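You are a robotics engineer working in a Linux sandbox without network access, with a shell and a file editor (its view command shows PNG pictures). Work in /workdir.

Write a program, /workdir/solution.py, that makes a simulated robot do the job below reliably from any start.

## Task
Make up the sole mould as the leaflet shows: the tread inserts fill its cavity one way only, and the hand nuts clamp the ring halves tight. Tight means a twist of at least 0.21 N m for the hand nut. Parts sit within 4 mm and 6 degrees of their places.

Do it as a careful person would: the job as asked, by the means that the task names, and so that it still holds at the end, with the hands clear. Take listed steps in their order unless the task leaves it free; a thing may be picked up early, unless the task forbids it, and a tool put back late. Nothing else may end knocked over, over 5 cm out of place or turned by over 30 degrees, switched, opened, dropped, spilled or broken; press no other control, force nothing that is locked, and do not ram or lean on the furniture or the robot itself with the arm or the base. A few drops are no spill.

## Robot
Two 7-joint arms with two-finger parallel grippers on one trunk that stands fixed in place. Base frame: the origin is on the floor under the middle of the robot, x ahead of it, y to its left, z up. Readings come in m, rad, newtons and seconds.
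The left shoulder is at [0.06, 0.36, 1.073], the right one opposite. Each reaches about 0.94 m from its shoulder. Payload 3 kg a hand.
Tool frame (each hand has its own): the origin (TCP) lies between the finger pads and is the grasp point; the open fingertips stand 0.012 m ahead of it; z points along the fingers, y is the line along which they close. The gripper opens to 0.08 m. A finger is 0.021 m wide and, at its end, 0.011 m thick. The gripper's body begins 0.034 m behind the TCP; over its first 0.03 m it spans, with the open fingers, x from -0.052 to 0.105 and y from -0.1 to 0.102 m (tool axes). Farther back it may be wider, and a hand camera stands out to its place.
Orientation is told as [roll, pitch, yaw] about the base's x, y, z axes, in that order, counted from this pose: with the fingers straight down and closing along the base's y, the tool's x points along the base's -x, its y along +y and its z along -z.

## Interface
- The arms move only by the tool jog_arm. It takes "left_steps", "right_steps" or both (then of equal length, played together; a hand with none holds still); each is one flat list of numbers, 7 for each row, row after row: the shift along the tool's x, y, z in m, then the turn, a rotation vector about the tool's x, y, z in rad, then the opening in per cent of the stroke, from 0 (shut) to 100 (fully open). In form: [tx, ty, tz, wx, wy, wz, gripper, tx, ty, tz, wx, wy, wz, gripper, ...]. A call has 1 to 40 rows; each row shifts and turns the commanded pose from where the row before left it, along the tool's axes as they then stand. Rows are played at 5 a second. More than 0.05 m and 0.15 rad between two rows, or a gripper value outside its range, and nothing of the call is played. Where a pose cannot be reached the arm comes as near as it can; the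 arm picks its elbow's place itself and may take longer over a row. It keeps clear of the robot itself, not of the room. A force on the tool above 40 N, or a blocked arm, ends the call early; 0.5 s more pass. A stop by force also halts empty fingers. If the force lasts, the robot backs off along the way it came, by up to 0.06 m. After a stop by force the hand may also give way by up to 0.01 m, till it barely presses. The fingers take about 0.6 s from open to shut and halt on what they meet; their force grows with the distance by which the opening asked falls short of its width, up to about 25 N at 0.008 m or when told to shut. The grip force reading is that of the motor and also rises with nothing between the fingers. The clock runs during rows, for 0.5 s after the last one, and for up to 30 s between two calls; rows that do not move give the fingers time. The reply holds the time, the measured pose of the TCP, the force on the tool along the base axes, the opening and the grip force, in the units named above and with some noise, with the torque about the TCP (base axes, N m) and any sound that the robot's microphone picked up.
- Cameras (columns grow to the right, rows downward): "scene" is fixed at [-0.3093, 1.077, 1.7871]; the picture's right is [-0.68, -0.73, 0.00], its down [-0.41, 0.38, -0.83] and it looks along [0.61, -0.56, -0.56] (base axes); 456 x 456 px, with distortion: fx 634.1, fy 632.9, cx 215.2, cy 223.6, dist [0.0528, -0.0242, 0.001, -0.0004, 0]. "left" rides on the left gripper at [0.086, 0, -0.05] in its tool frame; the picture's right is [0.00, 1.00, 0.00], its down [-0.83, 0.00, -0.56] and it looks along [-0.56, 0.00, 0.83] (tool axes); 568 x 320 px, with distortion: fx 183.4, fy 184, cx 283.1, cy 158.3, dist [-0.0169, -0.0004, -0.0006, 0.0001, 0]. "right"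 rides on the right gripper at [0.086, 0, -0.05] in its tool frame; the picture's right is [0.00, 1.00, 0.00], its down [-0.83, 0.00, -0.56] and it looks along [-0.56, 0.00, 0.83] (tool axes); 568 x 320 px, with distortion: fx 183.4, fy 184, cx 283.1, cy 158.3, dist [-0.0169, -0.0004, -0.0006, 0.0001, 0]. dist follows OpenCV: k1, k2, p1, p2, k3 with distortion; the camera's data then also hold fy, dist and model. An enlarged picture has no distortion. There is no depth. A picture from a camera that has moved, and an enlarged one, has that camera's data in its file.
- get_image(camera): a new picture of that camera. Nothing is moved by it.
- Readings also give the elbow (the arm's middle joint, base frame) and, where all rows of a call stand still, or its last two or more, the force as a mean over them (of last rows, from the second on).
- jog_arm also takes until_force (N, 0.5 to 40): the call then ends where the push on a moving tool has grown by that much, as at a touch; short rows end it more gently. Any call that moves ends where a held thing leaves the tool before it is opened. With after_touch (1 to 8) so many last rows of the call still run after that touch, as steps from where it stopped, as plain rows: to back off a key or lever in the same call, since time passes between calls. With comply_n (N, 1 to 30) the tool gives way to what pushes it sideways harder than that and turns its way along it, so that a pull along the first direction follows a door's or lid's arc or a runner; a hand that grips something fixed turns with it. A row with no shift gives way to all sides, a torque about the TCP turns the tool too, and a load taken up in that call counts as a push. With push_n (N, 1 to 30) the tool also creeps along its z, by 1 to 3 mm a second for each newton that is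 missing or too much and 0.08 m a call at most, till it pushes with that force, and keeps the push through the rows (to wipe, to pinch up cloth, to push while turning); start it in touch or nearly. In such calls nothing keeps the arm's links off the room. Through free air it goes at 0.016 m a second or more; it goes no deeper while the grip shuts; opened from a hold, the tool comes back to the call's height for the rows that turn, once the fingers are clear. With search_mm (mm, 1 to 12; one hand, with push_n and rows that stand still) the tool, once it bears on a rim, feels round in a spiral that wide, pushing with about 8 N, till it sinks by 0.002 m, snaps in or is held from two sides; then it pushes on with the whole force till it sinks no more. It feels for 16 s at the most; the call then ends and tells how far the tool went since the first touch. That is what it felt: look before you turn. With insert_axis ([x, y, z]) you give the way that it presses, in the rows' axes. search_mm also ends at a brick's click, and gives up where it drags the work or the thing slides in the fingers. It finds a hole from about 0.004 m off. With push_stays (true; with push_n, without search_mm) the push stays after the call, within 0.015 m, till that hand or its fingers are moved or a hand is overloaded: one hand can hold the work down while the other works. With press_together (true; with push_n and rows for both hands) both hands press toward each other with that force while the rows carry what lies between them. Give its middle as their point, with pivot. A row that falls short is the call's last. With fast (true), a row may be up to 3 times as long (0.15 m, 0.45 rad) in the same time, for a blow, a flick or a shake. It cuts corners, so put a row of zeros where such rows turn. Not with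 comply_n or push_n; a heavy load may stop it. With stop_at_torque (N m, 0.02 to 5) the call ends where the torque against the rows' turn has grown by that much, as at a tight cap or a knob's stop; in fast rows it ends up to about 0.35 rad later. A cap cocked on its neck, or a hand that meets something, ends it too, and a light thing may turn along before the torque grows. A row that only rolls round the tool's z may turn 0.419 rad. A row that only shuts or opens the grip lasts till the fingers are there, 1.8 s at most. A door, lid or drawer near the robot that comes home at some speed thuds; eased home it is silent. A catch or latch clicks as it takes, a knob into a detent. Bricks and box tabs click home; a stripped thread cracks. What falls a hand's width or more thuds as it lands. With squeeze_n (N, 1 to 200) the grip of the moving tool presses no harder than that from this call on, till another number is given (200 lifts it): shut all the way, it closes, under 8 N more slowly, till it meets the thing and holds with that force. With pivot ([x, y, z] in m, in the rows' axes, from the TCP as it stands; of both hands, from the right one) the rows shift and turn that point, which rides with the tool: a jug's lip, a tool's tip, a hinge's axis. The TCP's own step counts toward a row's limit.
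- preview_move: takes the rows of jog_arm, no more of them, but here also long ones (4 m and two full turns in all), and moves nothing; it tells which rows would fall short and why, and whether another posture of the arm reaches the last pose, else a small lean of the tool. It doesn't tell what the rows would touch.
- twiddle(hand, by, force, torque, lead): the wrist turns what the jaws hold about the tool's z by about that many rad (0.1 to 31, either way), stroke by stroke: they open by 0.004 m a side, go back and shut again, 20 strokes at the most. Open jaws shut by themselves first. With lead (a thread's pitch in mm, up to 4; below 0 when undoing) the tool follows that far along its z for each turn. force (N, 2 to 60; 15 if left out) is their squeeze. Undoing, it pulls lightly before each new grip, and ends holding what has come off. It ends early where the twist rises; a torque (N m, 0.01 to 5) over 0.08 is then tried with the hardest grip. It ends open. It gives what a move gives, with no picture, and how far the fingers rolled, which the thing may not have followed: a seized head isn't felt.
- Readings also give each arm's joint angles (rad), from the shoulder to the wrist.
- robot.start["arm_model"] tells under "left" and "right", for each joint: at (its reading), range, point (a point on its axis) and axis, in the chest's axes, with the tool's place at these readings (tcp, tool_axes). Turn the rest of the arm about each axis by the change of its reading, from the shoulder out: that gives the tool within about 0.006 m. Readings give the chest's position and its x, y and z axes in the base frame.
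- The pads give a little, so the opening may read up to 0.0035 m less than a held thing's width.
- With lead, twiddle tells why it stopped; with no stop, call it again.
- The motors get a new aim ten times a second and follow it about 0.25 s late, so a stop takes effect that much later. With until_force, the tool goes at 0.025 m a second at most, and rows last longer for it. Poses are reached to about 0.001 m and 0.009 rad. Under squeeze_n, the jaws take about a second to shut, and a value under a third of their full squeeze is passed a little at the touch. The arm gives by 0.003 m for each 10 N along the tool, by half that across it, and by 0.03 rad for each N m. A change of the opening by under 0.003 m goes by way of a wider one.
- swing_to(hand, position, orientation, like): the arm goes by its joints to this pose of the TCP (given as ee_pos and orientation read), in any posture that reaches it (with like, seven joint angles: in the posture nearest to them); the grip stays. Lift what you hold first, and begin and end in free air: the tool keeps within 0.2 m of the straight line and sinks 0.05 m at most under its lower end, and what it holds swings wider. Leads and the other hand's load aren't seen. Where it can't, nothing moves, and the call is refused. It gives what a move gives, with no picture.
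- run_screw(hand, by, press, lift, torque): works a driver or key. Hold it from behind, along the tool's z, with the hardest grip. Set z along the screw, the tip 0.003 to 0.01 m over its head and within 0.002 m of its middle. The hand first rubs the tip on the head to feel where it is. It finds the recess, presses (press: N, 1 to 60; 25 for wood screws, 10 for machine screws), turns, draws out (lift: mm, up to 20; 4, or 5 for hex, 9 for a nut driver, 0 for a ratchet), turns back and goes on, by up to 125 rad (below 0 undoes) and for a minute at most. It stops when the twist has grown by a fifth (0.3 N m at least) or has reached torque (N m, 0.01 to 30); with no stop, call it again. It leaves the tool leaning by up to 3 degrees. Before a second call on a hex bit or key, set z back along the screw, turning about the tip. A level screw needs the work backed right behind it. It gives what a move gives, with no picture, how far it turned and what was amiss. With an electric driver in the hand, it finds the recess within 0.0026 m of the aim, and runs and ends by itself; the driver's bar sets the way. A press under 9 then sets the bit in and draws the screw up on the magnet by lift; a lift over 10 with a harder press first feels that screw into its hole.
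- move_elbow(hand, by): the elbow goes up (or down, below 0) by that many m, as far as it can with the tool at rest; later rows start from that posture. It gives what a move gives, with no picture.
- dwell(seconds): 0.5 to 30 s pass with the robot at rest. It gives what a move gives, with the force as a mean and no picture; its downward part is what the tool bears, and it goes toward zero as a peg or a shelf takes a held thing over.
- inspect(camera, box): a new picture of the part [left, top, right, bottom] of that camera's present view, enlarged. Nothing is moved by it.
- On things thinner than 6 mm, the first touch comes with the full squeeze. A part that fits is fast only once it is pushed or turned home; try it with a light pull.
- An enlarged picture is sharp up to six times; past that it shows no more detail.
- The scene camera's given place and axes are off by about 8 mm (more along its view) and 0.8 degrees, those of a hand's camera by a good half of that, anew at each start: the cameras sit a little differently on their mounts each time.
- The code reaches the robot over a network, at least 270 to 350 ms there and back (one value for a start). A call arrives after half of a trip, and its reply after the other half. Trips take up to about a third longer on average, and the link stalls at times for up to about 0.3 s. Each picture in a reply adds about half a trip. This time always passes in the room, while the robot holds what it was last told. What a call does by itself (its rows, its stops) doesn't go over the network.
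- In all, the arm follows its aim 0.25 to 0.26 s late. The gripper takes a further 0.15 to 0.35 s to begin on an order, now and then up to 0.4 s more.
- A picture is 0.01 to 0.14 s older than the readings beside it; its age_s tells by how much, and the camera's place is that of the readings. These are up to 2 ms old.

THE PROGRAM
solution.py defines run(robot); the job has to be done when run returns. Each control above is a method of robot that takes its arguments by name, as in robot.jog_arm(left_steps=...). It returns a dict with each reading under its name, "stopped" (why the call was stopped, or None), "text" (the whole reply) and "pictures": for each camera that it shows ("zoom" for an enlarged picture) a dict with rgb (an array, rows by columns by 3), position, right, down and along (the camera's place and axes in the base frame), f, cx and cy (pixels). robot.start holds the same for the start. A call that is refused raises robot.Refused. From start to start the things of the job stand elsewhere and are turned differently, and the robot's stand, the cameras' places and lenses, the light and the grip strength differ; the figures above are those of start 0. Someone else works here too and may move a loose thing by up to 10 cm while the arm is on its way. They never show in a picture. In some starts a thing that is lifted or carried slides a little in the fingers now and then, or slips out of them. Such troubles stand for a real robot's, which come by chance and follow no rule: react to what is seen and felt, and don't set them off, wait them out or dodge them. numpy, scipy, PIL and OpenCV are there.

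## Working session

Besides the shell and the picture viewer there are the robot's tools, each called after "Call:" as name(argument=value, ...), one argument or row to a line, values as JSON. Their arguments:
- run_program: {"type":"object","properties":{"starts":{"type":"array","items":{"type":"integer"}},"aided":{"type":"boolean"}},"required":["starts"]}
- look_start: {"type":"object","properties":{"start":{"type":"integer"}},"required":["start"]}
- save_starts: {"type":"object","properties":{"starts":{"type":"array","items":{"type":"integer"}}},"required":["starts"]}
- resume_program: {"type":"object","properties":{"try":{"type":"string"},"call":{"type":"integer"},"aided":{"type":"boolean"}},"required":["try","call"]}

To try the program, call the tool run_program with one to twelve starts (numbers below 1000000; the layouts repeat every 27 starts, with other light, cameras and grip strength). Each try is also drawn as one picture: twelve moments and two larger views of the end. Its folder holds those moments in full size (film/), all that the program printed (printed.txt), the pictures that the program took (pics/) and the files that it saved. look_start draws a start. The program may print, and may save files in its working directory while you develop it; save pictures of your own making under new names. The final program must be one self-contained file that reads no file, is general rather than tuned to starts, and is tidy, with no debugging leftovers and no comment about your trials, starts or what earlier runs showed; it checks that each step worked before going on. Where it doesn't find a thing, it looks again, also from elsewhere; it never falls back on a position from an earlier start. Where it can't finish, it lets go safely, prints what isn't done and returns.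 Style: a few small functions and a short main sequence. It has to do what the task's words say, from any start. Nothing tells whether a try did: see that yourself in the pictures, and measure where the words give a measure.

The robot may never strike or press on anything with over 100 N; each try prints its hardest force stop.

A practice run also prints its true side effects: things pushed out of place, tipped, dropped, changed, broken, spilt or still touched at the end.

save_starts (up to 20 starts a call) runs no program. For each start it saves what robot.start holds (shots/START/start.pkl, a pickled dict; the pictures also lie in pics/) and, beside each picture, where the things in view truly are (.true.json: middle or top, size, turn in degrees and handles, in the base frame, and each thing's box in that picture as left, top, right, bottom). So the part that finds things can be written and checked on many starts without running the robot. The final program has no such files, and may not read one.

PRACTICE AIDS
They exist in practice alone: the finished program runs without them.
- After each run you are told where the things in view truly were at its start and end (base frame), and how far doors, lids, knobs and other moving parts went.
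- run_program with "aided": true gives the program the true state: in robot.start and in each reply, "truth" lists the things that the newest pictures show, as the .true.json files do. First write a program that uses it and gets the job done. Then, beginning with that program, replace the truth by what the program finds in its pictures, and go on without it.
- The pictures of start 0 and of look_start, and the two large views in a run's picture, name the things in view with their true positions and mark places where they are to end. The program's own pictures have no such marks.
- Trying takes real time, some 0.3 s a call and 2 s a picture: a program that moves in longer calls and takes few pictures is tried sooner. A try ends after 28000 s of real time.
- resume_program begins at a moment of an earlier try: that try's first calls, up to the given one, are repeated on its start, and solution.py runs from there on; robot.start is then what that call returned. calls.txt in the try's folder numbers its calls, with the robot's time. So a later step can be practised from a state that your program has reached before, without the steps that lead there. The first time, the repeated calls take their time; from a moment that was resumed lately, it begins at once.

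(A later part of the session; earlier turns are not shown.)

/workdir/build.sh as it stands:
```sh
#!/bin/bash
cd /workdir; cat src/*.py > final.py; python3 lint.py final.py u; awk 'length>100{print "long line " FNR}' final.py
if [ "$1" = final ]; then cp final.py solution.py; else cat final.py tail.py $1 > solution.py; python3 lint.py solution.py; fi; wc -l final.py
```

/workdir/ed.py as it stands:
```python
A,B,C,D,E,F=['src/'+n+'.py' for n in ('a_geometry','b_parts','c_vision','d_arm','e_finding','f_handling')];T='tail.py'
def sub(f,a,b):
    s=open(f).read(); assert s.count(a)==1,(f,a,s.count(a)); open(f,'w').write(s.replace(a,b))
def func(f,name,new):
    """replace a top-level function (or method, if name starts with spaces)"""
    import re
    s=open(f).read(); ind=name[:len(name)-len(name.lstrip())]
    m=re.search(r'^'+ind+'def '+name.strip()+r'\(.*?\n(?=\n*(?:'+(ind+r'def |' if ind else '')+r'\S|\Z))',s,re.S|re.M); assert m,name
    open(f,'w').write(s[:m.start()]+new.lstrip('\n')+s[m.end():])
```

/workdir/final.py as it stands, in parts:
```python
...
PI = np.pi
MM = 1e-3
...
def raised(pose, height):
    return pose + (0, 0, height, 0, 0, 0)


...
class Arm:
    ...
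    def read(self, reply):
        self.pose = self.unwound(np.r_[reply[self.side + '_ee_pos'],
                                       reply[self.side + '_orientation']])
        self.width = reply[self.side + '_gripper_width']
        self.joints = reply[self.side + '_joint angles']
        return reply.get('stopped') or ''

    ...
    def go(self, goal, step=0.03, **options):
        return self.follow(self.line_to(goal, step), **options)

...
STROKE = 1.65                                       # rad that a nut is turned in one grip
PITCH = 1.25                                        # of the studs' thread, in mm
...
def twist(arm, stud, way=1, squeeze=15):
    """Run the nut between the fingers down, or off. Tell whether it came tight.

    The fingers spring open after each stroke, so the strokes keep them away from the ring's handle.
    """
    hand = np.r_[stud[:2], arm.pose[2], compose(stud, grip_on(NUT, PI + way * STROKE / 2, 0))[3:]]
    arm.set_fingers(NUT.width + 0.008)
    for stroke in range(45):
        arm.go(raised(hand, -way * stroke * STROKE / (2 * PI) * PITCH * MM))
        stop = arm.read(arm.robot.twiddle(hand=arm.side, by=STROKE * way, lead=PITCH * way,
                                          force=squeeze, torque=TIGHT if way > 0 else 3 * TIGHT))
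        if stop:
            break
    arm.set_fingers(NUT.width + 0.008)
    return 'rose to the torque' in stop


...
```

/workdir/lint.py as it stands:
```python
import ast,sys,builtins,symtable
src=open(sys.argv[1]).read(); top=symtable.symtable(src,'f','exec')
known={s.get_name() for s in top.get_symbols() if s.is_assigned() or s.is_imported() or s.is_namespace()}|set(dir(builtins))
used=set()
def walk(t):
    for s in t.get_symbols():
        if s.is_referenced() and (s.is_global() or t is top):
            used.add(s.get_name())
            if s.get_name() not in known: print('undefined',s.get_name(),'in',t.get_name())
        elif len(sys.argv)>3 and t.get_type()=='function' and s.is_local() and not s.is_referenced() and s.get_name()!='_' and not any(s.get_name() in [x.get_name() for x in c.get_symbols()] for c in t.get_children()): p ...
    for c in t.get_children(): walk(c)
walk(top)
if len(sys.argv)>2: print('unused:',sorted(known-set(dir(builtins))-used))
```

```bash
cd /workdir && cp -r src old/src_042 && python3 - <<'EOF'
from ed import *
sub(F,'''    for stroke in range(45):
        arm.go(raised(hand, -way * stroke * STROKE / (2 * PI) * PITCH * MM))
''','''    for stroke in range(30):
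        sink = way * stroke * STROKE / (2 * PI) * PITCH * MM
        arm.go(raised(hand, -min(sink, hand[2] - stud[2] - 0.009)))
''')
EOF
./build.sh final; cmp final.py solution.py; python3 -c "import ast;ast.parse(open('solution.py').read())"; grep -n -i -E "open\(|pickle|truth|trial|start [0-9]|debug|todo|earlier run" solution.py; sed -n '/^def perch/,/^def bring/p' solution.py
```

```text
unused: ['run']
1353 final.py
def perched(arm, point):
    return apart(point, on_mould(arm, PERCH[arm.side])) < 0.022


def look_for_tumbled(arm, part, spot):
    """The pose of an insert that rests on its edge or its knob near a spot, or None.

    Which way it leans is hard to see, so on the perch it is taken to lean away from the robot:
    tipped the same way each time, it comes upright.
    """
    def attempt(pitch, shape):
        pose = search([view], shape, upright(spot), (reach, reach, 0.01, 0, 0, PI), count)
        clearness = contrast(view, shape, pose[None], 1.5 * MM).mean()
        yaw = wrap(2 * pose[5]) / 2 if perched(arm, pose) else pose[5]
        return np.r_[pose[:4], pitch, yaw], clearness * (coloured(view, shape, pose) > 0.12)
    for reach, count in ((0.022, 6000), (0.006, 3000)):
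        spot = np.r_[spot[:2], floor_at(arm, spot)]
        arm.aim(spot, 0.3)
        view = arm.look(spot, reach + 0.04)
        spot, clearness = best_of([attempt(*rest) for rest in tumbles(part)])
    standing = max(match_plate(view, other, spot[:3])[1] for other in rivals(part))
    if clearness > 0.45 and standing < 0.55:
        return spot


def survey(arm):
    """Pictures of the arm's side and of the mould, always from the same two places."""
    views, arm.opening = [], 0.08
    for x, y, size in SURVEYS[arm.side]:
        arm.aim(np.array([0.72, y, BENCH]), 0.28, 0.35)
        views.append(arm.look(np.array([x, y, TRAY_TOP]), size))
    return views


def changed_since(arm, before):
    """The largest patches that have changed since a survey, with a point for each pixel."""
    patches = []
    for old, new in zip(before, survey(arm)):
        for pixels in changes(old, new):
            high, low = new.ground(pixels, MOULD_TOP + 0.008), new.ground(pixels, TRAY_TOP)
            patches.append(high if inside_mould(arm, high.mean(0)) > 0 else low)
    patches = [patch for patch in sorted(patches, key=len)[:-5:-1] if len(patch) > 60]
    return sorted(patches, key=lambda patch: not perched(arm, patch.mean(0)))


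def look_for_peg(arm, part, patch):
    """The pose of a round part that stands or lies loose in a patch, or None if there is none."""
    def loose(pose):
        fixed = place(arm.mould, np.multiply(PILLAR_HOLES + STUDS + BRACKETS, MM))
        return pose is not None and min(apart(pose, at) for at in fixed) > 0.005
    spot = patch.mean(0)
    views = stereo(arm, spot, 0.045)
    arm.aim(spot, 0.16)
    above = arm.look(spot)
    for pitch, shape, least in RESTS[part.name][:3 if len(patch) > 350 else 1]:
        pose = search(views + [above] * 2, shape, upright(spot, -1.1),
                      (0.015, 0.015, 0.02, 0, 0, PI / 2 * (pitch == LYING)), 15000)
        if contrast(above, shape, pose[None], MM).mean() > least and loose(pose):
            if pitch != STANDING:
                return np.r_[pose[:4], pitch, pose[5]]
            pose = fit(views + [above], shape, upright(pose[:3], -PI / 2), range(3))[0]
            pose = examine_peg(arm, part, pose)
            if loose(pose):
                return pose


def plug_hole(arm):
    """The hole in the waist insert, as it lies now."""
    seat = on_mould(arm, WAIST.seat)
    for height in (0.17, 0.15, 0.19):
        arm.aim(seat, height)
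        pose, share = locate([arm.look(seat)], WAIST, seat)
        if share > 0.4:
            return compose(pose, upright(np.multiply(PLUG_HOLE, MM)))
    raise Unfinished('the waist insert is not in its seat')


def seat_of(arm, part, spot):
    return plug_hole(arm) if part is PLUG else on_mould(arm, spot)


def seen_down(arm, part, seat):
    """The pose of a part that is seen down in its seat or close by; None if it isn't."""
    if not part.seat:
        return examine_peg(arm, part, seat)
    views = stereo(arm, seat, radius(part))
    pose, share = settle(views, part, seat)
    level = locate(views, part, seat, (0.005, 0.005, 0.003, 0, 0, 0.1), 1500, FLAT + [2])
    if level[1] > share - 0.05:
        pose, share = level
    look = Shape('bright', part.edge) if part in INSERTS else part     # glare may bleach an insert
    seen = share > 0.42 and max(coloured(view, look, pose) for view in views) > 0.6
    if seen and pose[2] < seat[2] + 0.005 and tilt(pose) < 0.09:
        return upright((*pose[:2], seat[2]), pose[5])


def close_to(pose, seat, distance, angle):
    return apart(pose, seat) < distance and abs(wrap(pose[5] - seat[5])) < angle


def sits(arm, part, seat):
    """Whether the part is seen down in its seat."""
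    pose = seen_down(arm, part, seat)
    allowed = 0.0035 if part in INSERTS + [PLUG] else 0.004
    return pose is not None and close_to(pose, seat, allowed, PI if part is PLUG else 0.08)


# ---------------------------------------------------------------- handling

TRIES = 12
HOVER = 0.055
BODY_ENDS = [(0, -0.1, 0.034), (0, 0.1, 0.034)]     # of the gripper's body, from the TCP
LEANS = np.arange(0, 0.65, 0.1)
TAPS = np.r_[[(0, 0)], polygon(3, 6)[[0, 3, 1, 4, 2, 5]], polygon(6, 10)] * MM
TIGHT = 0.3                                         # N m, with a margin over the 0.21 asked for
STROKE = 1.65                                       # rad that a nut is turned in one grip
PITCH = 1.25                                        # of the studs' thread, in mm


def grip_on(part, yaw, lean):
    """The hand's pose in the part's frame. A leaning hand stands back and a little higher."""
    back = 0.01 * np.sin(lean)
    return np.r_[back * np.cos(yaw), back * np.sin(yaw), part.height + 0.4 * back, 0, lean, yaw]


def askew(part, grip):
    """How far the closing fingers will turn an insert to make it square with them."""
    return wrap((grip[5] - part.yaws[0]) * part.sides) / part.sides if part in INSERTS else 0


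def hindrance(arm, part, pose, grip):
    """How far a grip on a part in this pose is out of reach or runs the hand into something."""
    hand = compose(pose, grip)
    tips = place(hand, np.c_[box(0.026, part.width + 0.054), np.full(4, -0.0135)])
    overlap = np.minimum(inside_mould(arm, tips), MOULD_TOP - 0.008 - tips[:, 2])
    sag = max(max(floor_at(arm, end) + 0.01, BENCH + 0.022) - end[2]
              for end in place(hand, BODY_ENDS))
    failed = sum(apart(hand, other) < 0.009 and abs(np.sin(hand[5] - other[5])) < 0.35
                 for other in arm.blocked)
    return arm.shortfall(hand) + max(overlap.max(), sag, 0) + 0.005 * failed


def direct_grip(arm, part, pose, seat):
    """The plainest grip that serves both here and at the seat, and how far it falls short."""
    def cost(grip):
        return hindrance(arm, part, pose, grip) + arm.shortfall(compose(seat, grip))
    stances = [(lean, 0) for lean in (LEANS[:2] if part in INSERTS else LEANS)]
    if part in RINGS:
        stances += [(lean, way * off) for lean in (0.6, 0.7) for off in (0.15, 0.3, 0.4)
                    for way in (1, -1)]
    best = min((grip_on(part, yaw + off, lean) for lean, off in stances for yaw in part.yaws),
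               key=cost)
    return best, cost(best)


def awkward(arm, part, pose, seat):
    """Whether a round part is cocked in its hole, or stands where its usual grip doesn't get it."""
    grip = direct_grip(arm, part, pose, seat)[0]
    return 0.0035 < apart(pose, seat) < 0.012 or hindrance(arm, part, pose, grip) > 0.002


def any_grip(arm, part, pose):
    """The handiest grip that gets an insert from where it lies."""
    def cost(grip):
        return 100 * hindrance(arm, part, pose, grip) + grip[4] + 3 * abs(askew(part, grip))
    return min((grip_on(part, yaw, lean) for lean in LEANS for yaw in np.arange(24) * PI / 12),
               key=cost)


def approach(arm, part, pose, grip):
    """Hover over a part and make sure that it is still there. Tell its pose as seen from there."""
    if arm.wound_up():
        arm.park()
    arm.opening, arm.grip = part.width + 0.014 + 0.02 * abs(askew(part, grip)), grip
    if not arm.travel(compose(pose, raised(grip, HOVER))):
        raise Trouble('it is out of reach')
    if part is PILLAR:
        return pose
    view = arm.look(pose, radius(part))
    seen, share = locate([view], part, pose) if part.seat else (pose, coloured(view, part, pose))
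    if share < 0.4:
        raise Trouble('it is no longer where it was seen')
    return seen if pose[2] == BENCH else pose


def grasp(arm, part, pose, grip):
    """Close the fingers on a part. Tell the pose in which the hand found it."""
    pose = approach(arm, part, pose, grip)
    hand = compose(pose, grip)
    arm.go(compose(pose, raised(grip, 0.026)))
    if arm.feel(-0.026 * turn(pose)[:, 2], 2):
        arm.go(raised(arm.pose, MM))
    if arm.pose[2] > hand[2] + 0.008:
        arm.blocked.append(hand)
        raise Trouble('the fingers came down on something')
    before = arm.pose[:3]
    arm.set_fingers(0)
    if not -0.003 < arm.width - part.width < 0.003 + 0.015 * abs(askew(part, grip)):
        raise Trouble('the fingers did not close on it')
    off, closing = (before + arm.pose[:3]) / 2 - hand[:3], turn(hand)[:, 1]
    hand[:3] += off - closing * (off @ closing)
    if arm.width < part.width + MM:
        pose = compose(pose, upright((0, 0, 0), askew(part, grip)))
    arm.holding, arm.grip = True, compose(inverse(pose), hand)
    return pose


def pick(arm, part, pose, grip):
    pose = grasp(arm, part, pose, grip)
    arm.go(raised(arm.pose, 0.02), 0.005)
    return pose


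def check_grip(arm, part):
    """See how a ring half really lies in the fingers."""
    view = arm.look(arm.pose, 0.2)
    pose, share = locate([view], part, compose(arm.pose, inverse(arm.grip)),
                         (0.006, 0.006, 0.006, 0.2, 0.04, 0.2), 6000, range(6))
    if share > 0.5:
        arm.grip = compose(inverse(pose), arm.pose)


def tap(arm, part, hand):
    """Come down lightly toward a pose. Tell whether the held part got past the seat's rim."""
    arm.line_up(raised(hand, part.depth + 0.006))
    arm.feel(-UP * (part.depth + 0.01), 5)
    return arm.pose[2] < hand[2] + part.depth - MM


def lower(arm, part, seat):
    """Lower the held part into a seat, feeling for the way in. Tell whether it went in."""
    if not arm.travel(raised(compose(seat, arm.grip), part.depth + 0.025)):
        return False
    if part in RINGS:
        check_grip(arm, part)
    hand = compose(seat, arm.grip)
    for x, y in TAPS if part in (PLUG, NUT) else TAPS[:1]:
        if tap(arm, part, hand + (x, y, 0, 0, 0, 0)):
            break
    for options in (dict(comply_n=1), dict(search_mm=3)):
        if arm.pose[2] > hand[2] + 0.0028:
            arm.press(14, **options)
    allowed = 0.007 if part in INSERTS else 0.005
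    down = arm.pose[2] < hand[2] + allowed or part is NUT and arm.feel(UP * 0.004, 4)
    return down and apart(arm.pose, hand) < 0.012


def slide(arm, goal):
    """Slide the held part over the cavity's floor to a pose, as far as there is room."""
    line, hand = [arm.pose[:2]], compose(goal, arm.grip)
    arm.go(raised(arm.pose, MM))
    line.append(arm.pose[:2])
    shift = hand[:2] - np.mean(line, axis=0)
    arm.go(np.r_[arm.pose[:2] + shift, arm.pose[2], hand[3:]], MM, until_force=4)


def let_go(arm):
    """Open the fingers a little and lift them clear."""
    arm.set_fingers(max(arm.opening, arm.width + 0.006))
    arm.go(raised(arm.pose, HOVER))


def set_down(arm):
    """Lower what the hand may hold until it rests on something, and let go."""
    if arm.holding:
        arm.holding = False
        arm.feel(UP * (BENCH + 0.012 - arm.pose[2]), 3)
    let_go(arm)


@contextmanager
def recovering(arm, part):
    """Where a step runs into trouble, tell of it and free the hand."""
    try:
        yield
    except Trouble as trouble:
        print(f'{part.name}: {trouble}')
        with suppress(Trouble):
            set_down(arm)


def set_aside(arm, part, pose, seat):
    """Move an insert to a free spot, and turn it so that one grip takes it on to its seat."""
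    def cost(goal):
        hand = arm.unwound(compose(goal, arm.grip))
        short = arm.shortfall(hand) + direct_grip(arm, part, goal, seat)[1]
        return 100 * short + abs(hand[5] - arm.pose[5])
    spot = free_spot(arm)
    pick(arm, part, pose, any_grip(arm, part, pose))
    goal = min((upright(spot, yaw) for yaw in np.arange(24) * PI / 12), key=cost)
    arm.travel(raised(compose(goal, arm.grip), 0.015))
    set_down(arm)
    return goal


def scoop(arm, hand, width):
    """Come down round something until the fingers touch what it rests on; grip it and lift it."""
    arm.opening = min(width + 0.012, 0.08)
    if not arm.travel(np.r_[hand[:2], 0.825, hand[3:]]):
        raise Trouble('it is out of reach')
    arm.feel(UP * (BENCH + 0.008 - arm.pose[2]), 2)
    arm.go(raised(arm.pose, MM))
    arm.set_fingers(0)
    if not width / 2 < arm.width < width + 0.004:
        arm.blocked.append(hand)
        raise Trouble('the fingers did not close on it')
    arm.holding, arm.blocked = True, []
    arm.go(raised(arm.pose, 0.02), 0.005)


def draw_out(arm, pose):
    """Rest the shut fingers on a part that lies against an end of the mould, and draw it away."""
    x, y, _ = place(inverse(arm.mould), pose[:3]) / MM
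    start = np.array([np.sign(x) * max(abs(x), MOULD_SIZE[0] / 2 + 13), y, 55])
    arm.opening, arm.blocked = 0, []
    if not arm.travel(compose(on_mould(arm, start), upright((0, 0, 0), PI))):
        raise Trouble('it is out of reach')
    arm.feel(UP * (BENCH + 0.008 - arm.pose[2]), 2)
    way = turn(arm.mould) @ (0.012 * np.sign(x), 0.025 * np.sign(y), 0)
    arm.go(arm.pose + np.r_[way, 0, 0, 0], 0.003, push_n=3)
    arm.go(raised(arm.pose, HOVER))


def stances(part, lying):
    """Ways to stand over a fallen part: the hand's place and yaw, and the width that it grips."""
    across = min(np.ptp(part.edge[:, :2], axis=0).max() + 0.006, 0.07) if part.seat else part.width
    if part.seat or not lying:
        return [(0, 0, yaw, across) for yaw in (0, PI) + ALONG * (not lying)]
    length = part.edge[0, 2]
    return ([(way * off, 0, yaw, across) for off in (0.008, length / 2 + 0.002)
             for yaw in (0, PI) for way in (1, -1)]
            + [(0, way * 0.008, yaw, length) for yaw in ALONG for way in (1, -1)])


def perch(arm, part, pose):
    """Move a part that can't be taken as it is to the mould's near edge.

    One that has fallen is tipped by a quarter turn on the way, if the grip allows it.
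    """
    def endwise(grip):
        return abs(np.sin(grip[5])) > 0.5

    def tips(grip):
        return pose[4] and grip[4] < 0 and (not lying or grip[5] == PI and grip[0] >= 0)

    def hindered(grip, width):
        return hindrance(arm, part._replace(width=width), level, grip)

    def cost(grip, width):
        unusual = abs(grip[4]) + 0.5 * endwise(grip) + 100 * abs(grip[0])
        return 1000 * hindered(grip, width) + unusual - 2 * bool(tips(grip))
    lying, level = pose[4] == LYING, upright((*pose[:2], floor_at(arm, pose)), pose[5])
    grip, width = min(((np.array([x, y, 0.014, 0, lean, yaw]), width)
                       for x, y, yaw, width in stances(part, lying)
                       for lean in (-0.2, 0, 0.3, 0.6)), key=lambda each: cost(*each))
    if lying and not part.seat and at_an_end(arm, pose) and hindered(grip, width) > 0.004:
        return draw_out(arm, pose)
    scoop(arm, compose(level, grip), width)
    spot = on_mould(arm, PERCH[arm.side])[:3] + UP * 0.086
    if tips(grip):
        arm.travel(np.r_[spot + UP * 0.014, 0, grip[4] + PI / 2, PI])
    else:
        yaw = 0 if part.seat else (PI / 2 if endwise(grip) else PI) - grip[5]
        arm.travel(compose(upright(spot, yaw), grip))
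    arm.go(raised(arm.pose, -0.04), 0.01)
    set_down(arm)


def twist(arm, stud, way=1, squeeze=15):
    """Run the nut between the fingers down, or off. Tell whether it came tight.

    The fingers spring open after each stroke, so the strokes keep them away from the ring's handle.
    """
    hand = np.r_[stud[:2], arm.pose[2], compose(stud, grip_on(NUT, PI + way * STROKE / 2, 0))[3:]]
    arm.set_fingers(NUT.width + 0.008)
    for stroke in range(30):
        sink = way * stroke * STROKE / (2 * PI) * PITCH * MM
        arm.go(raised(hand, -min(sink, hand[2] - stud[2] - 0.009)))
        stop = arm.read(arm.robot.twiddle(hand=arm.side, by=STROKE * way, lead=PITCH * way,
                                          force=squeeze, torque=TIGHT if way > 0 else 3 * TIGHT))
        if stop:
            break
    arm.set_fingers(NUT.width + 0.008)
    return 'rose to the torque' in stop


def reach_nut(arm, stud):
    """Feel for a nut on the stud and put the fingers round it. Tell how high its top is, if any."""
    arm.opening = 0.014
    arm.travel(raised(compose(stud, grip_on(NUT, PI, 0)), 0.025))
    arm.feel(-UP * 0.035, 3)
    top = arm.pose[2] - 0.012
    if top > stud[2] + 0.004:
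        arm.go(raised(arm.pose, 0.005))
        arm.set_fingers(NUT.width + 0.014)
        arm.feel(UP * (top + MM - arm.pose[2]), 3)
        return top


def fastened(arm, stud):
    """Whether a nut is down on the stud and tight. One that stays high is run off and on again."""
    for attempt in range(4):
        with recovering(arm, NUT):
            top = reach_nut(arm, stud)
            if top is None:
                return False
            down = top < stud[2] + 0.016
            if attempt and not down:
                twist(arm, stud, -1, 60)
            tight = twist(arm, stud, 1, 60 if down else 15)
            let_go(arm)
            if down and tight:
                return True
    raise Unfinished('a hand nut would not go down and come tight')


def bring(arm, part, pose, seat):
```

Call:
run_program(
  starts=[43,44,20,21,22,23,24,25,26,45,46,54],
)

```text
start 43: the program ran to its end; ended at 2574 s after 1197 calls; force stops 0; side effects: none; picture: runs/043_start43/film.png
truly, at the start (base frame, m): heel tip insert middle [0.717, 0.31, 0.75], turned 76.0 degrees; heel insert middle [0.801, 0.222, 0.75], turned -74.0 degrees; waist insert middle [0.649, 0.413, 0.75], turned -70.0 degrees; size plug middle [0.652, -0.326, 0.767], turned -83.0 degrees; ball insert middle [0.817, 0.411, 0.75], turned -7.0 degrees; ball insert middle [0.63, 0.228, 0.75], turned -49.0 degrees; tread insert middle [0.735, 0.4, 0.75], turned -90.0 degrees; tread insert middle [0.836, 0.337, 0.75], turned 168.0 degrees; toe insert middle [0.637, 0.325, 0.75], turned -123.0 degrees; toe insert middle [0.694, 0.242, 0.75], turned -104.0 degrees; guide pillar middle [0.698, -0.249, 0.763], turned -90.0 degrees; guide pillar middle [0.698, -0.293,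 0.763], turned -90.0 degrees; guide pillar middle [0.698, -0.337, 0.763], turned -90.0 degrees; guide pillar middle [0.698, -0.381, 0.763], turned -90.0 degrees; ring half middle [0.913, 0.149, 0.755], turned -85.0 degrees; ring half middle [0.814, -0.21, 0.755], turned -94.0 degrees
truly, at the end (base frame, m): heel tip insert middle [0.69, 0.1, 0.77], turned -91.0 degrees; heel insert middle [0.69, 0.063, 0.77], turned -91.0 degrees; waist insert middle [0.69, 0.02, 0.77], turned -91.0 degrees; size plug middle [0.69, 0.03, 0.771], turned -90.0 degrees; ball insert middle [0.672, -0.026, 0.77], turned -90.0 degrees; ball insert middle [0.711, -0.025, 0.77], turned -90.0 degrees; tread insert middle [0.675, -0.064, 0.77], turned -89.0 degrees; tread insert middle [0.714, -0.062, 0.77], turned -90.0 degrees; toe insert middle [0.682, -0.101, 0.77], turned -88.0 degrees; toe insert middle [0.715, -0.102, 0.77], turned -90.0 degrees; guide pillar middle [0.75, 0.125, 0.773], turned -94.0 degrees; guide pillar middle [0.63, 0.125, 0.773], turned -85.0 degrees; guide pillar middle [0.75, -0.125, 0.773], turned -88.0 degrees; guide pillar middle [0.63, -0.125, 0.773], turned -12.0 degrees; ring half middle [0.658, -0.001, 0.785], turned -90.0 degrees; ring half middle [0.728, -0.001, 0.785], turned -90.0 degrees
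guide pillar: it slipped out of the fingers
hand nut: it is no longer where it was seen

start 44: the program ran to its end; ended at 3352 s after 1614 calls; force stops 0; side effects: none; picture: runs/043_start44/film.png
truly, at the start (base frame, m): heel tip insert middle [0.723, 0.326, 0.75], turned 70.0 degrees; heel insert middle [0.81, 0.258, 0.75], turned -77.0 degrees; waist insert middle [0.648, 0.416, 0.75], turned -34.0 degrees; size plug middle [0.645, -0.315, 0.767], turned -90.0 degrees; ball insert middle [0.85, 0.359, 0.75], turned 10.0 degrees; ball insert middle [0.635, 0.244, 0.75], turned -26.0 degrees; tread insert middle [0.734, 0.453, 0.75], turned -108.0 degrees; tread insert middle [0.938, 0.285, 0.75], turned 134.0 degrees; toe insert middle [0.642, 0.326, 0.75], turned -131.0 degrees; toe insert middle [0.699, 0.256, 0.75], turned -97.0 degrees; guide pillar middle [0.698, -0.249, 0.763], turned -90.0 degrees; guide pillar middle [0.698, -0.293, 0.763], turned -90.0 degrees; guide pillar middle [0.698, -0.337, 0.763], turned -90.0 degrees; guide pillar middle [0.698, -0.381, 0.763], turned -90.0 degrees; ring half middle [0.9, 0.057, 0.755], turned -98.0 degrees; ring half middle [0.869, -0.311, 0.755], turned -118.0 degrees
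truly, at the end (base frame, m): heel tip insert middle [0.69, 0.1, 0.77], turned -90.0 degrees; heel insert middle [0.69, 0.063, 0.77], turned -91.0 degrees; waist insert middle [0.689, 0.018, 0.77], turned -90.0 degrees; size plug middle [0.688, 0.029, 0.771], turned -89.0 degrees; ball insert middle [0.672, -0.027, 0.77], turned -89.0 degrees; ball insert middle [0.712, -0.026, 0.77], turned -90.0 degrees; tread insert middle [0.675, -0.063, 0.77], turned -89.0 degrees; tread insert middle [0.714, -0.064, 0.77], turned -90.0 degrees; toe insert middle [0.682, -0.1, 0.77], turned -90.0 degrees; toe insert middle [0.715, -0.102, 0.77], turned -90.0 degrees; guide pillar middle [0.75, 0.125, 0.773], turned -90.0 degrees; guide pillar middle [0.63, 0.125, 0.773], turned -79.0 degrees; guide pillar middle [0.75, -0.125, 0.773], turned -91.0 degrees; guide pillar middle [0.62, -0.098, 0.775], turned -105.0 degrees; ring half middle [0.909, 0.069, 0.755], turned -99.0 degrees; ring half middle [0.869, -0.311, 0.755], turned -118.0 degrees
heel insert: it is no longer where it was seen
waist insert: it slipped out of the fingers
guide pillar: it did not go in
guide pillar: it did not go in
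blue ring half: it did not go in
blue ring half: it did not go in
blue ring half: it did not go in
blue ring half: it did not go in
blue ring half: it did not go in
blue ring half: it did not go in
blue ring half: it slipped out of the fingers
blue ring half: it did not go in
blue ring half: it did not go in
blue ring half: it did not go in
blue ring half: it did not go in
blue ring half: it did not go in
Stopped: the blue ring half did not go in. Not done: blue ring half, red ring half, hand nut, hand nut

start 20: the program ran to its end; ended at 2571 s after 1141 calls; force stops 0; side effects: none; picture: runs/043_start20/film.png
truly, at the start (base frame, m): heel tip insert middle [0.725, 0.33, 0.75], turned 75.0 degrees; heel insert middle [0.826, 0.252, 0.75], turned -86.0 degrees; waist insert middle [0.645, 0.439, 0.75], turned -72.0 degrees; size plug middle [0.662, -0.32, 0.767], turned -83.0 degrees; ball insert middle [0.813, 0.454, 0.75], turned -7.0 degrees; ball insert middle [0.609, 0.19, 0.75], turned -21.0 degrees; tread insert middle [0.736, 0.42, 0.75], turned -76.0 degrees; tread insert middle [0.847, 0.34, 0.75], turned 174.0 degrees; toe insert middle [0.631, 0.331, 0.75], turned -95.0 degrees; toe insert middle [0.733, 0.253, 0.75], turned -89.0 degrees; guide pillar middle [0.698, -0.249, 0.763], turned -90.0 degrees; guide pillar middle [0.698, -0.293, 0.763], turned -90.0 degrees; guide pillar middle [0.698, -0.337, 0.763], turned -90.0 degrees; guide pillar middle [0.698, -0.381, 0.763], turned -90.0 degrees; ring half middle [0.828, 0.06, 0.755], turned -89.0 degrees; ring half middle [0.774, -0.323, 0.755], turned -83.0 degrees
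truly, at the end (base frame, m): heel tip insert middle [0.69, 0.1, 0.77], turned -90.0 degrees; heel insert middle [0.689, 0.063, 0.77], turned -90.0 degrees; waist insert middle [0.689, 0.018, 0.77], turned -90.0 degrees; size plug middle [0.688, 0.028, 0.771], turned -91.0 degrees; ball insert middle [0.671, -0.026, 0.77], turned -90.0 degrees; ball insert middle [0.711, -0.027, 0.77], turned -90.0 degrees; tread insert middle [0.674, -0.063, 0.77], turned -89.0 degrees; tread insert middle [0.713, -0.062, 0.77], turned -90.0 degrees; toe insert middle [0.68, -0.099, 0.77], turned -90.0 degrees; toe insert middle [0.713, -0.101, 0.77], turned -91.0 degrees; guide pillar middle [0.75, 0.125, 0.773], turned -89.0 degrees; guide pillar middle [0.63, 0.125, 0.773], turned -90.0 degrees; guide pillar middle [0.75, -0.125, 0.773], turned -91.0 degrees; ring half middle [0.658, 0.001, 0.785], turned -90.0 degrees; ring half middle [0.728, -0.001, 0.785], turned -90.0 degrees; hand nut middle [0.634, 0.045, 0.792], turned -92.0 degrees
far toe insert: it slipped out of the fingers

start 21: the program ran to its end; ended at 2657 s after 1195 calls; force stops 0; side effects: none; picture: runs/043_start21/film.png
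truly, at the start (base frame, m): heel tip insert middle [0.721, 0.316, 0.75], turned 74.0 degrees; heel insert middle [0.815, 0.253, 0.75], turned -68.0 degrees; waist insert middle [0.635, 0.438, 0.75], turned -81.0 degrees; size plug middle [0.647, -0.328, 0.767], turned -82.0 degrees; ball insert middle [0.798, 0.361, 0.75], turned 19.0 degrees; ball insert middle [0.632, 0.224, 0.75], turned -6.0 degrees; tread insert middle [0.728, 0.434, 0.75], turned -60.0 degrees; tread insert middle [0.878, 0.323, 0.75], turned -179.0 degrees; toe insert middle [0.629, 0.304, 0.75], turned -124.0 degrees; toe insert middle [0.728, 0.227, 0.75], turned -85.0 degrees; guide pillar middle [0.698, -0.249, 0.763], turned -90.0 degrees; guide pillar middle [0.698, -0.293, 0.763], turned -90.0 degrees; guide pillar middle [0.698, -0.337, 0.763], turned -90.0 degrees; guide pillar middle [0.698, -0.381, 0.763], turned -90.0 degrees; ring half middle [0.865, 0.04, 0.755], turned -95.0 degrees; ring half middle [0.896, -0.282, 0.755], turned -94.0 degrees
truly, at the end (base frame, m): heel tip insert middle [0.69, 0.099, 0.77], turned -91.0 degrees; heel insert middle [0.69, 0.062, 0.77], turned -91.0 degrees; waist insert middle [0.69, 0.018, 0.77], turned -91.0 degrees; size plug middle [0.69, 0.029, 0.771], turned -88.0 degrees; ball insert middle [0.671, -0.026, 0.77], turned -89.0 degrees; ball insert middle [0.711, -0.027, 0.77], turned -89.0 degrees; tread insert middle [0.675, -0.064, 0.77], turned -90.0 degrees; tread insert middle [0.713, -0.064, 0.77], turned -90.0 degrees; toe insert middle [0.681, -0.1, 0.77], turned -89.0 degrees; toe insert middle [0.715, -0.102, 0.77], turned -90.0 degrees; guide pillar middle [0.75, 0.125, 0.773], turned -91.0 degrees; guide pillar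 middle [0.63, 0.125, 0.773], turned -95.0 degrees; guide pillar middle [0.75, -0.125, 0.773], turned -89.0 degrees; guide pillar middle [0.63, -0.125, 0.773], turned -90.0 degrees; ring half middle [0.658, -0.001, 0.785], turned -90.0 degrees; ring half middle [0.728, 0.001, 0.785], turned -90.0 degrees
far toe insert: it slipped out of the fingers

start 22: the program ran to its end; ended at 2581 s after 1157 calls; force stops 0; side effects: none; picture: runs/043_start22/film.png
truly, at the start (base frame, m): heel tip insert middle [0.719, 0.349, 0.75], turned 68.0 degrees; heel insert middle [0.829, 0.242, 0.75], turned -72.0 degrees; waist insert middle [0.622, 0.427, 0.75], turned -64.0 degrees; size plug middle [0.645, -0.309, 0.767], turned -82.0 degrees; ball insert middle [0.816, 0.432, 0.75], turned -28.0 degrees; ball insert middle [0.628, 0.226, 0.75], turned -7.0 degrees; tread insert middle [0.727, 0.428, 0.75], turned -98.0 degrees; tread insert middle [0.833, 0.331, 0.75], turned 163.0 degrees; toe insert middle [0.626, 0.323, 0.75], turned -160.0 degrees; toe insert middle [0.752, 0.204, 0.75], turned -107.0 degrees; guide pillar middle [0.698, -0.249, 0.763], turned -90.0 degrees; guide pillar middle [0.698, -0.293, 0.763], turned -90.0 degrees; guide pillar middle [0.698, -0.337, 0.763], turned -90.0 degrees; guide pillar middle [0.698, -0.381, 0.763], turned -90.0 degrees; ring half middle [0.836, 0.038, 0.755], turned -89.0 degrees; ring half middle [0.832, -0.301, 0.755], turned -70.0 degrees
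truly, at the end (base frame, m): heel tip insert middle [0.69, 0.1, 0.77], turned -90.0 degrees; heel insert middle [0.689, 0.063, 0.77], turned -90.0 degrees; waist insert middle [0.689, 0.017, 0.77], turned -90.0 degrees; size plug middle [0.688, 0.027, 0.771], turned -90.0 degrees; ball insert middle [0.671, -0.026, 0.77], turned -89.0 degrees; ball insert middle [0.711, -0.026, 0.77], turned -90.0 degrees; tread insert middle [0.676, -0.063, 0.77], turned -90.0 degrees; tread insert middle [0.714, -0.064, 0.77], turned -90.0 degrees; toe insert middle [0.682, -0.1, 0.77], turned -90.0 degrees; toe insert middle [0.715, -0.102, 0.77], turned -90.0 degrees; guide pillar middle [0.75, 0.125, 0.773], turned -90.0 degrees; guide pillar middle [0.63, 0.125, 0.773], turned -89.0 degrees; guide pillar middle [0.75, -0.125, 0.773], turned -89.0 degrees; guide pillar middle [0.63, -0.125, 0.773], turned -87.0 degrees; ring half middle [0.657, 0.0, 0.785], turned -90.0 degrees; ring half middle [0.728, 0.0, 0.785], turned -90.0 degrees
red ring half: it is no longer where it was seen
hand nut: it is no longer where it was seen

start 23: the program ran to its end; ended at 2495 s after 1119 calls; force stops 0; side effects: none; picture: runs/043_start23/film.png
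truly, at the start (base frame, m): heel tip insert middle [0.723, 0.326, 0.75], turned 70.0 degrees; heel insert middle [0.796, 0.247, 0.75], turned -68.0 degrees; waist insert middle [0.639, 0.429, 0.75], turned -45.0 degrees; size plug middle [0.66, -0.313, 0.767], turned -88.0 degrees; ball insert middle [0.816, 0.345, 0.75], turned -20.0 degrees; ball insert middle [0.626, 0.239, 0.75], turned -19.0 degrees; tread insert middle [0.73, 0.436, 0.75], turned -101.0 degrees; tread insert middle [0.893, 0.325, 0.75], turned 144.0 degrees; toe insert middle [0.619, 0.325, 0.75], turned -159.0 degrees; toe insert middle [0.716, 0.24, 0.75], turned -104.0 degrees; guide pillar middle [0.698, -0.249, 0.763], turned -90.0 degrees; guide pillar middle [0.698, -0.293, 0.763], turned -90.0 degrees; guide pillar middle [0.698, -0.337, 0.763], turned -90.0 degrees; guide pillar middle [0.698, -0.381, 0.763], turned -90.0 degrees; ring half middle [0.918, 0.117, 0.755], turned -96.0 degrees; ring half middle [0.822, -0.275, 0.755], turned -107.0 degrees
truly, at the end (base frame, m): heel tip insert middle [0.69, 0.1, 0.77], turned -90.0 degrees; heel insert middle [0.69, 0.063, 0.77], turned -91.0 degrees; waist insert middle [0.69, 0.018, 0.77], turned -90.0 degrees; size plug middle [0.688, 0.029, 0.771], turned -90.0 degrees; ball insert middle [0.672, -0.026, 0.77], turned -90.0 degrees; ball insert middle [0.711, -0.026, 0.77], turned -89.0 degrees; tread insert middle [0.675, -0.063, 0.77], turned -90.0 degrees; tread insert middle [0.714, -0.062, 0.77], turned -89.0 degrees; toe insert middle [0.68, -0.1, 0.77], turned -90.0 degrees; toe insert middle [0.713, -0.101, 0.77], turned -90.0 degrees; guide pillar middle [0.75, 0.125, 0.773], turned -91.0 degrees; guide pillar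 middle [0.63, 0.125, 0.773], turned -90.0 degrees; guide pillar middle [0.75, -0.125, 0.773], turned -90.0 degrees; guide pillar middle [0.63, -0.125, 0.773], turned -91.0 degrees; ring half middle [0.657, 0.001, 0.785], turned -90.0 degrees; ring half middle [0.728, 0.0, 0.785], turned -90.0 degrees

start 24: the program ran to its end; ended at 2638 s after 1183 calls; force stops 0; side effects: none; picture: runs/043_start24/film.png
truly, at the start (base frame, m): heel tip insert middle [0.723, 0.326, 0.75], turned 70.0 degrees; heel insert middle [0.875, 0.247, 0.75], turned -105.0 degrees; waist insert middle [0.635, 0.425, 0.75], turned -63.0 degrees; size plug middle [0.669, -0.307, 0.767], turned -93.0 degrees; ball insert middle [0.886, 0.427, 0.75], turned 4.0 degrees; ball insert middle [0.623, 0.214, 0.75], turned -18.0 degrees; tread insert middle [0.724, 0.433, 0.75], turned -84.0 degrees; tread insert middle [0.851, 0.33, 0.75], turned 169.0 degrees; toe insert middle [0.746, 0.211, 0.75], turned -115.0 degrees; toe insert middle [0.68, 0.259, 0.75], turned -88.0 degrees; guide pillar middle [0.698, -0.249, 0.763], turned -90.0 degrees; guide pillar middle [0.698, -0.293, 0.763], turned -90.0 degrees; guide pillar middle [0.698, -0.337, 0.763], turned -90.0 degrees; guide pillar middle [0.698, -0.381, 0.763], turned -90.0 degrees; ring half middle [0.904, 0.049, 0.755], turned -106.0 degrees; ring half middle [0.88, -0.303, 0.755], turned -93.0 degrees
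truly, at the end (base frame, m): heel tip insert middle [0.691, 0.099, 0.77], turned -90.0 degrees; heel insert middle [0.689, 0.063, 0.77], turned -90.0 degrees; waist insert middle [0.689, 0.018, 0.77], turned -90.0 degrees; size plug middle [0.688, 0.028, 0.771], turned -88.0 degrees; ball insert middle [0.672, -0.027, 0.77], turned -90.0 degrees; ball insert middle [0.712, -0.026, 0.77], turned -90.0 degrees; tread insert middle [0.675, -0.063, 0.77], turned -89.0 degrees; tread insert middle [0.714, -0.064, 0.77], turned -90.0 degrees; toe insert middle [0.68, -0.1, 0.77], turned -90.0 degrees; toe insert middle [0.713, -0.102, 0.77], turned -90.0 degrees; guide pillar middle [0.75, 0.125, 0.773], turned -89.0 degrees; guide pillar middle [0.63, 0.125, 0.773], turned -91.0 degrees; guide pillar middle [0.749, -0.125, 0.773], turned -94.0 degrees; guide pillar middle [0.63, -0.125, 0.773], turned -91.0 degrees; ring half middle [0.657, 0.0, 0.785], turned -90.0 degrees; ring half middle [0.727, 0.0, 0.785], turned -90.0 degrees

start 25: the program ran to its end; ended at 2457 s after 1095 calls; force stops 0; side effects: none; picture: runs/043_start25/film.png
truly, at the start (base frame, m): heel tip insert middle [0.729, 0.314, 0.75], turned 82.0 degrees; heel insert middle [0.811, 0.251, 0.75], turned -92.0 degrees; waist insert middle [0.631, 0.421, 0.75], turned -56.0 degrees; size plug middle [0.645, -0.315, 0.767], turned -90.0 degrees; ball insert middle [0.815, 0.449, 0.75], turned -4.0 degrees; ball insert middle [0.598, 0.249, 0.75], turned -19.0 degrees; tread insert middle [0.726, 0.432, 0.75], turned -100.0 degrees; tread insert middle [0.814, 0.326, 0.75], turned 149.0 degrees; toe insert middle [0.615, 0.321, 0.75], turned -154.0 degrees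; toe insert middle [0.723, 0.247, 0.75], turned -98.0 degrees; guide pillar middle [0.698, -0.249, 0.763], turned -90.0 degrees; guide pillar middle [0.698, -0.293, 0.763], turned -90.0 degrees; guide pillar middle [0.698, -0.337, 0.763], turned -90.0 degrees; guide pillar middle [0.698, -0.381, 0.763], turned -90.0 degrees; ring half middle [0.913, 0.129, 0.755], turned -94.0 degrees; ring half middle [0.89, -0.271, 0.755], turned -117.0 degrees
truly, at the end (base frame, m): heel tip insert middle [0.69, 0.1, 0.77], turned -91.0 degrees; heel insert middle [0.69, 0.063, 0.77], turned -91.0 degrees; waist insert middle [0.691, 0.017, 0.77], turned -90.0 degrees; size plug middle [0.69, 0.028, 0.771], turned -90.0 degrees; ball insert middle [0.673, -0.026, 0.77], turned -90.0 degrees; ball insert middle [0.712, -0.026, 0.77], turned -90.0 degrees; tread insert middle [0.675, -0.064, 0.77], turned -90.0 degrees; tread insert middle [0.714, -0.062, 0.77], turned -90.0 degrees; toe insert middle [0.681, -0.1, 0.77], turned -90.0 degrees; toe insert middle [0.713, -0.102, 0.77], turned -90.0 degrees; guide pillar middle [0.75, 0.125, 0.773], turned -90.0 degrees; guide pillar middle [0.63, 0.125, 0.773], turned -90.0 degrees; guide pillar middle [0.75, -0.125, 0.773], turned -90.0 degrees; guide pillar middle [0.63, -0.125, 0.773], turned -88.0 degrees; ring half middle [0.658, 0.0, 0.785], turned -90.0 degrees; ring half middle [0.729, 0.0, 0.785], turned -90.0 degrees

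start 26: the program ran to its end; ended at 2541 s after 1120 calls; force stops 0; side effects: none; picture: runs/043_start26/film.png
truly, at the start (base frame, m): heel tip insert middle [0.721, 0.335, 0.75], turned 69.0 degrees; heel insert middle [0.847, 0.247, 0.75], turned -71.0 degrees; waist insert middle [0.643, 0.432, 0.75], turned -61.0 degrees; size plug middle [0.645, -0.315, 0.767], turned -90.0 degrees; ball insert middle [0.796, 0.359, 0.75], turned 8.0 degrees; ball insert middle [0.638, 0.227, 0.75], turned -40.0 degrees; tread insert middle [0.73, 0.409, 0.75], turned -85.0 degrees; tread insert middle [0.863, 0.34, 0.75], turned 172.0 degrees; toe insert middle [0.629, 0.307, 0.75], turned -132.0 degrees; toe insert middle [0.745, 0.23, 0.75], turned -98.0 degrees; guide pillar middle [0.698, -0.249, 0.763], turned -90.0 degrees; guide pillar middle [0.698, -0.293, 0.763], turned -90.0 degrees; guide pillar middle [0.698, -0.337, 0.763], turned -90.0 degrees; guide pillar middle [0.698, -0.381, 0.763], turned -90.0 degrees; ring half middle [0.847, 0.037, 0.755], turned -95.0 degrees; ring half middle [0.852, -0.312, 0.755], turned -77.0 degrees
truly, at the end (base frame, m): heel tip insert middle [0.69, 0.1, 0.77], turned -91.0 degrees; heel insert middle [0.689, 0.064, 0.77], turned -91.0 degrees; waist insert middle [0.689, 0.019, 0.77], turned -90.0 degrees; size plug middle [0.688, 0.03, 0.771], turned -90.0 degrees; ball insert middle [0.671, -0.026, 0.77], turned -90.0 degrees; ball insert middle [0.71, -0.026, 0.77], turned -90.0 degrees; tread insert middle [0.674, -0.062, 0.77], turned -90.0 degrees; tread insert middle [0.714, -0.062, 0.77], turned -89.0 degrees; toe insert middle [0.682, -0.099, 0.77], turned -91.0 degrees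; toe insert middle [0.715, -0.101, 0.77], turned -91.0 degrees; guide pillar middle [0.75, 0.125, 0.773], turned -90.0 degrees; guide pillar middle [0.63, 0.125, 0.773], turned -90.0 degrees; guide pillar middle [0.75, -0.125, 0.773], turned -90.0 degrees; guide pillar middle [0.63, -0.125, 0.773], turned -92.0 degrees; ring half middle [0.658, 0.001, 0.785], turned -90.0 degrees; ring half middle [0.728, -0.001, 0.785], turned -90.0 degrees
near ball insert: it is no longer where it was seen

start 45: the program ran to its end; ended at 3128 s after 1448 calls; force stops 0; side effects: none; picture: runs/043_start45/film.png
truly, at the start (base frame, m): heel tip insert middle [0.723, 0.326, 0.75], turned 70.0 degrees; heel insert middle [0.86, 0.246, 0.75], turned -49.0 degrees; waist insert middle [0.651, 0.424, 0.75], turned -47.0 degrees; size plug middle [0.648, -0.314, 0.767], turned -109.0 degrees; ball insert middle [0.915, 0.378, 0.75], turned 5.0 degrees; ball insert middle [0.656, 0.248, 0.75], turned -8.0 degrees; tread insert middle [0.741, 0.444, 0.75], turned -94.0 degrees; tread insert middle [0.82, 0.334, 0.75], turned 154.0 degrees; toe insert middle [0.634, 0.332, 0.75], turned -144.0 degrees; toe insert middle [0.784, 0.239, 0.75], turned -107.0 degrees; guide pillar middle [0.698, -0.249, 0.763], turned -90.0 degrees; guide pillar middle [0.698, -0.293, 0.763], turned -90.0 degrees; guide pillar middle [0.698, -0.337, 0.763], turned -90.0 degrees; guide pillar middle [0.698, -0.381, 0.763], turned -90.0 degrees; ring half middle [0.867, 0.033, 0.755], turned -92.0 degrees; ring half middle [0.801, -0.292, 0.755], turned -97.0 degrees
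truly, at the end (base frame, m): heel tip insert middle [0.69, 0.099, 0.77], turned -90.0 degrees; heel insert middle [0.69, 0.061, 0.77], turned -91.0 degrees; waist insert middle [0.691, 0.017, 0.77], turned -91.0 degrees; size plug middle [0.689, 0.028, 0.771], turned -91.0 degrees; ball insert middle [0.671, -0.028, 0.77], turned -90.0 degrees; ball insert middle [0.71, -0.027, 0.77], turned -90.0 degrees; tread insert middle [0.675, -0.063, 0.77], turned -90.0 degrees; tread insert middle [0.714, -0.064, 0.77], turned -90.0 degrees; toe insert middle [0.681, -0.1, 0.77], turned -90.0 degrees; toe insert middle [0.714, -0.102, 0.77], turned -90.0 degrees; guide pillar middle [0.75, 0.125, 0.773], turned -90.0 degrees; guide pillar middle [0.63, 0.125, 0.773], turned -89.0 degrees; guide pillar middle [0.75, -0.125, 0.773], turned -90.0 degrees; guide pillar middle [0.63, -0.125, 0.773], turned -87.0 degrees; ring half middle [0.657, 0.0, 0.785], turned -90.0 degrees; ring half middle [0.728, 0.0, 0.785], turned -90.0 degrees
heel insert: it slipped out of the fingers
heel insert: it slipped out of the fingers
waist insert: it is no longer where it was seen
near ball insert: it slipped out of the fingers
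guide pillar: it did not go in

start 46: the program ran to its end; ended at 2946 s after 1318 calls; force stops 0; side effects: none; picture: runs/043_start46/film.png
truly, at the start (base frame, m): heel tip insert middle [0.719, 0.332, 0.75], turned 101.0 degrees; heel insert middle [0.797, 0.249, 0.75], turned -76.0 degrees; waist insert middle [0.638, 0.451, 0.75], turned -92.0 degrees; size plug middle [0.655, -0.317, 0.767], turned -86.0 degrees; ball insert middle [0.821, 0.405, 0.75], turned 18.0 degrees; ball insert middle [0.615, 0.194, 0.75], turned -13.0 degrees; tread insert middle [0.726, 0.443, 0.75], turned -86.0 degrees; tread insert middle [0.858, 0.325, 0.75], turned 148.0 degrees; toe insert middle [0.632, 0.349, 0.75], turned -137.0 degrees; toe insert middle [0.685, 0.248, 0.75], turned -127.0 degrees; guide pillar middle [0.698, -0.249, 0.763], turned -90.0 degrees; guide pillar middle [0.698, -0.293, 0.763], turned -90.0 degrees; guide pillar middle [0.698, -0.337, 0.763], turned -90.0 degrees; guide pillar middle [0.698, -0.381, 0.763], turned -90.0 degrees; ring half middle [0.847, 0.049, 0.755], turned -103.0 degrees; ring half middle [0.848, -0.303, 0.755], turned -106.0 degrees
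truly, at the end (base frame, m): heel tip insert middle [0.689, 0.098, 0.77], turned -90.0 degrees; heel insert middle [0.689, 0.062, 0.77], turned -90.0 degrees; waist insert middle [0.689, 0.018, 0.77], turned -90.0 degrees; size plug middle [0.688, 0.029, 0.771], turned -89.0 degrees; ball insert middle [0.672, -0.026, 0.77], turned -90.0 degrees; ball insert middle [0.711, -0.025, 0.77], turned -90.0 degrees; tread insert middle [0.674, -0.063, 0.77], turned -90.0 degrees; tread insert middle [0.713, -0.062, 0.77], turned -90.0 degrees; toe insert middle [0.682, -0.1, 0.77], turned -90.0 degrees; toe insert middle [0.715, -0.101, 0.77], turned -90.0 degrees; guide pillar middle [0.75, 0.125, 0.773], turned -96.0 degrees; guide pillar middle [0.63, 0.125, 0.773], turned -90.0 degrees; guide pillar middle [0.75, -0.125, 0.773], turned -36.0 degrees; guide pillar middle [0.63, -0.125, 0.773], turned -91.0 degrees; ring half middle [0.658, 0.0, 0.785], turned -90.0 degrees; ring half middle [0.729, -0.001, 0.785], turned -90.0 degrees
heel insert: it is no longer where it was seen
guide pillar: it slipped out of the fingers
guide pillar: it slipped out of the fingers
guide pillar: it slipped out of the fingers
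blue ring half: it slipped out of the fingers

start 54: the program ran to its end; ended at 2517 s after 1122 calls; force stops 0; side effects: none; picture: runs/043_start54/film.png
truly, at the start (base frame, m): heel tip insert middle [0.723, 0.326, 0.75], turned 70.0 degrees; heel insert middle [0.836, 0.246, 0.75], turned -92.0 degrees; waist insert middle [0.63, 0.423, 0.75], turned -62.0 degrees; size plug middle [0.638, -0.312, 0.767], turned -89.0 degrees; ball insert middle [0.883, 0.42, 0.75], turned -22.0 degrees; ball insert middle [0.616, 0.189, 0.75], turned -26.0 degrees; tread insert middle [0.731, 0.419, 0.75], turned -89.0 degrees; tread insert middle [0.88, 0.341, 0.75], turned 128.0 degrees; toe insert middle [0.637, 0.267, 0.75], turned -120.0 degrees; toe insert middle [0.761, 0.198, 0.75], turned -126.0 degrees; guide pillar middle [0.698, -0.249, 0.763], turned -90.0 degrees; guide pillar middle [0.698, -0.293, 0.763], turned -90.0 degrees; guide pillar middle [0.698, -0.337, 0.763], turned -90.0 degrees; guide pillar middle [0.698, -0.381, 0.763], turned -90.0 degrees; ring half middle [0.889, 0.039, 0.755], turned -89.0 degrees; ring half middle [0.824, -0.286, 0.755], turned -93.0 degrees
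truly, at the end (base frame, m): heel tip insert middle [0.691, 0.099, 0.77], turned -90.0 degrees; heel insert middle [0.689, 0.063, 0.77], turned -90.0 degrees; waist insert middle [0.689, 0.019, 0.77], turned -90.0 degrees; size plug middle [0.688, 0.029, 0.771], turned -90.0 degrees; ball insert middle [0.673, -0.025, 0.77], turned -90.0 degrees; ball insert middle [0.712, -0.026, 0.77], turned -90.0 degrees; tread insert middle [0.675, -0.064, 0.77], turned -89.0 degrees; tread insert middle [0.714, -0.064, 0.77], turned -90.0 degrees; toe insert middle [0.681, -0.1, 0.77], turned -89.0 degrees; toe insert middle [0.714, -0.102, 0.77], turned -90.0 degrees; guide pillar middle [0.75, 0.125, 0.773], turned -90.0 degrees; guide pillar middle [0.63, 0.125, 0.773], turned -91.0 degrees; guide pillar middle [0.75, -0.125, 0.773], turned -96.0 degrees; guide pillar middle [0.63, -0.125, 0.773], turned -96.0 degrees; ring half middle [0.657, 0.001, 0.785], turned -90.0 degrees; ring half middle [0.728, -0.001, 0.785], turned -90.0 degrees
```

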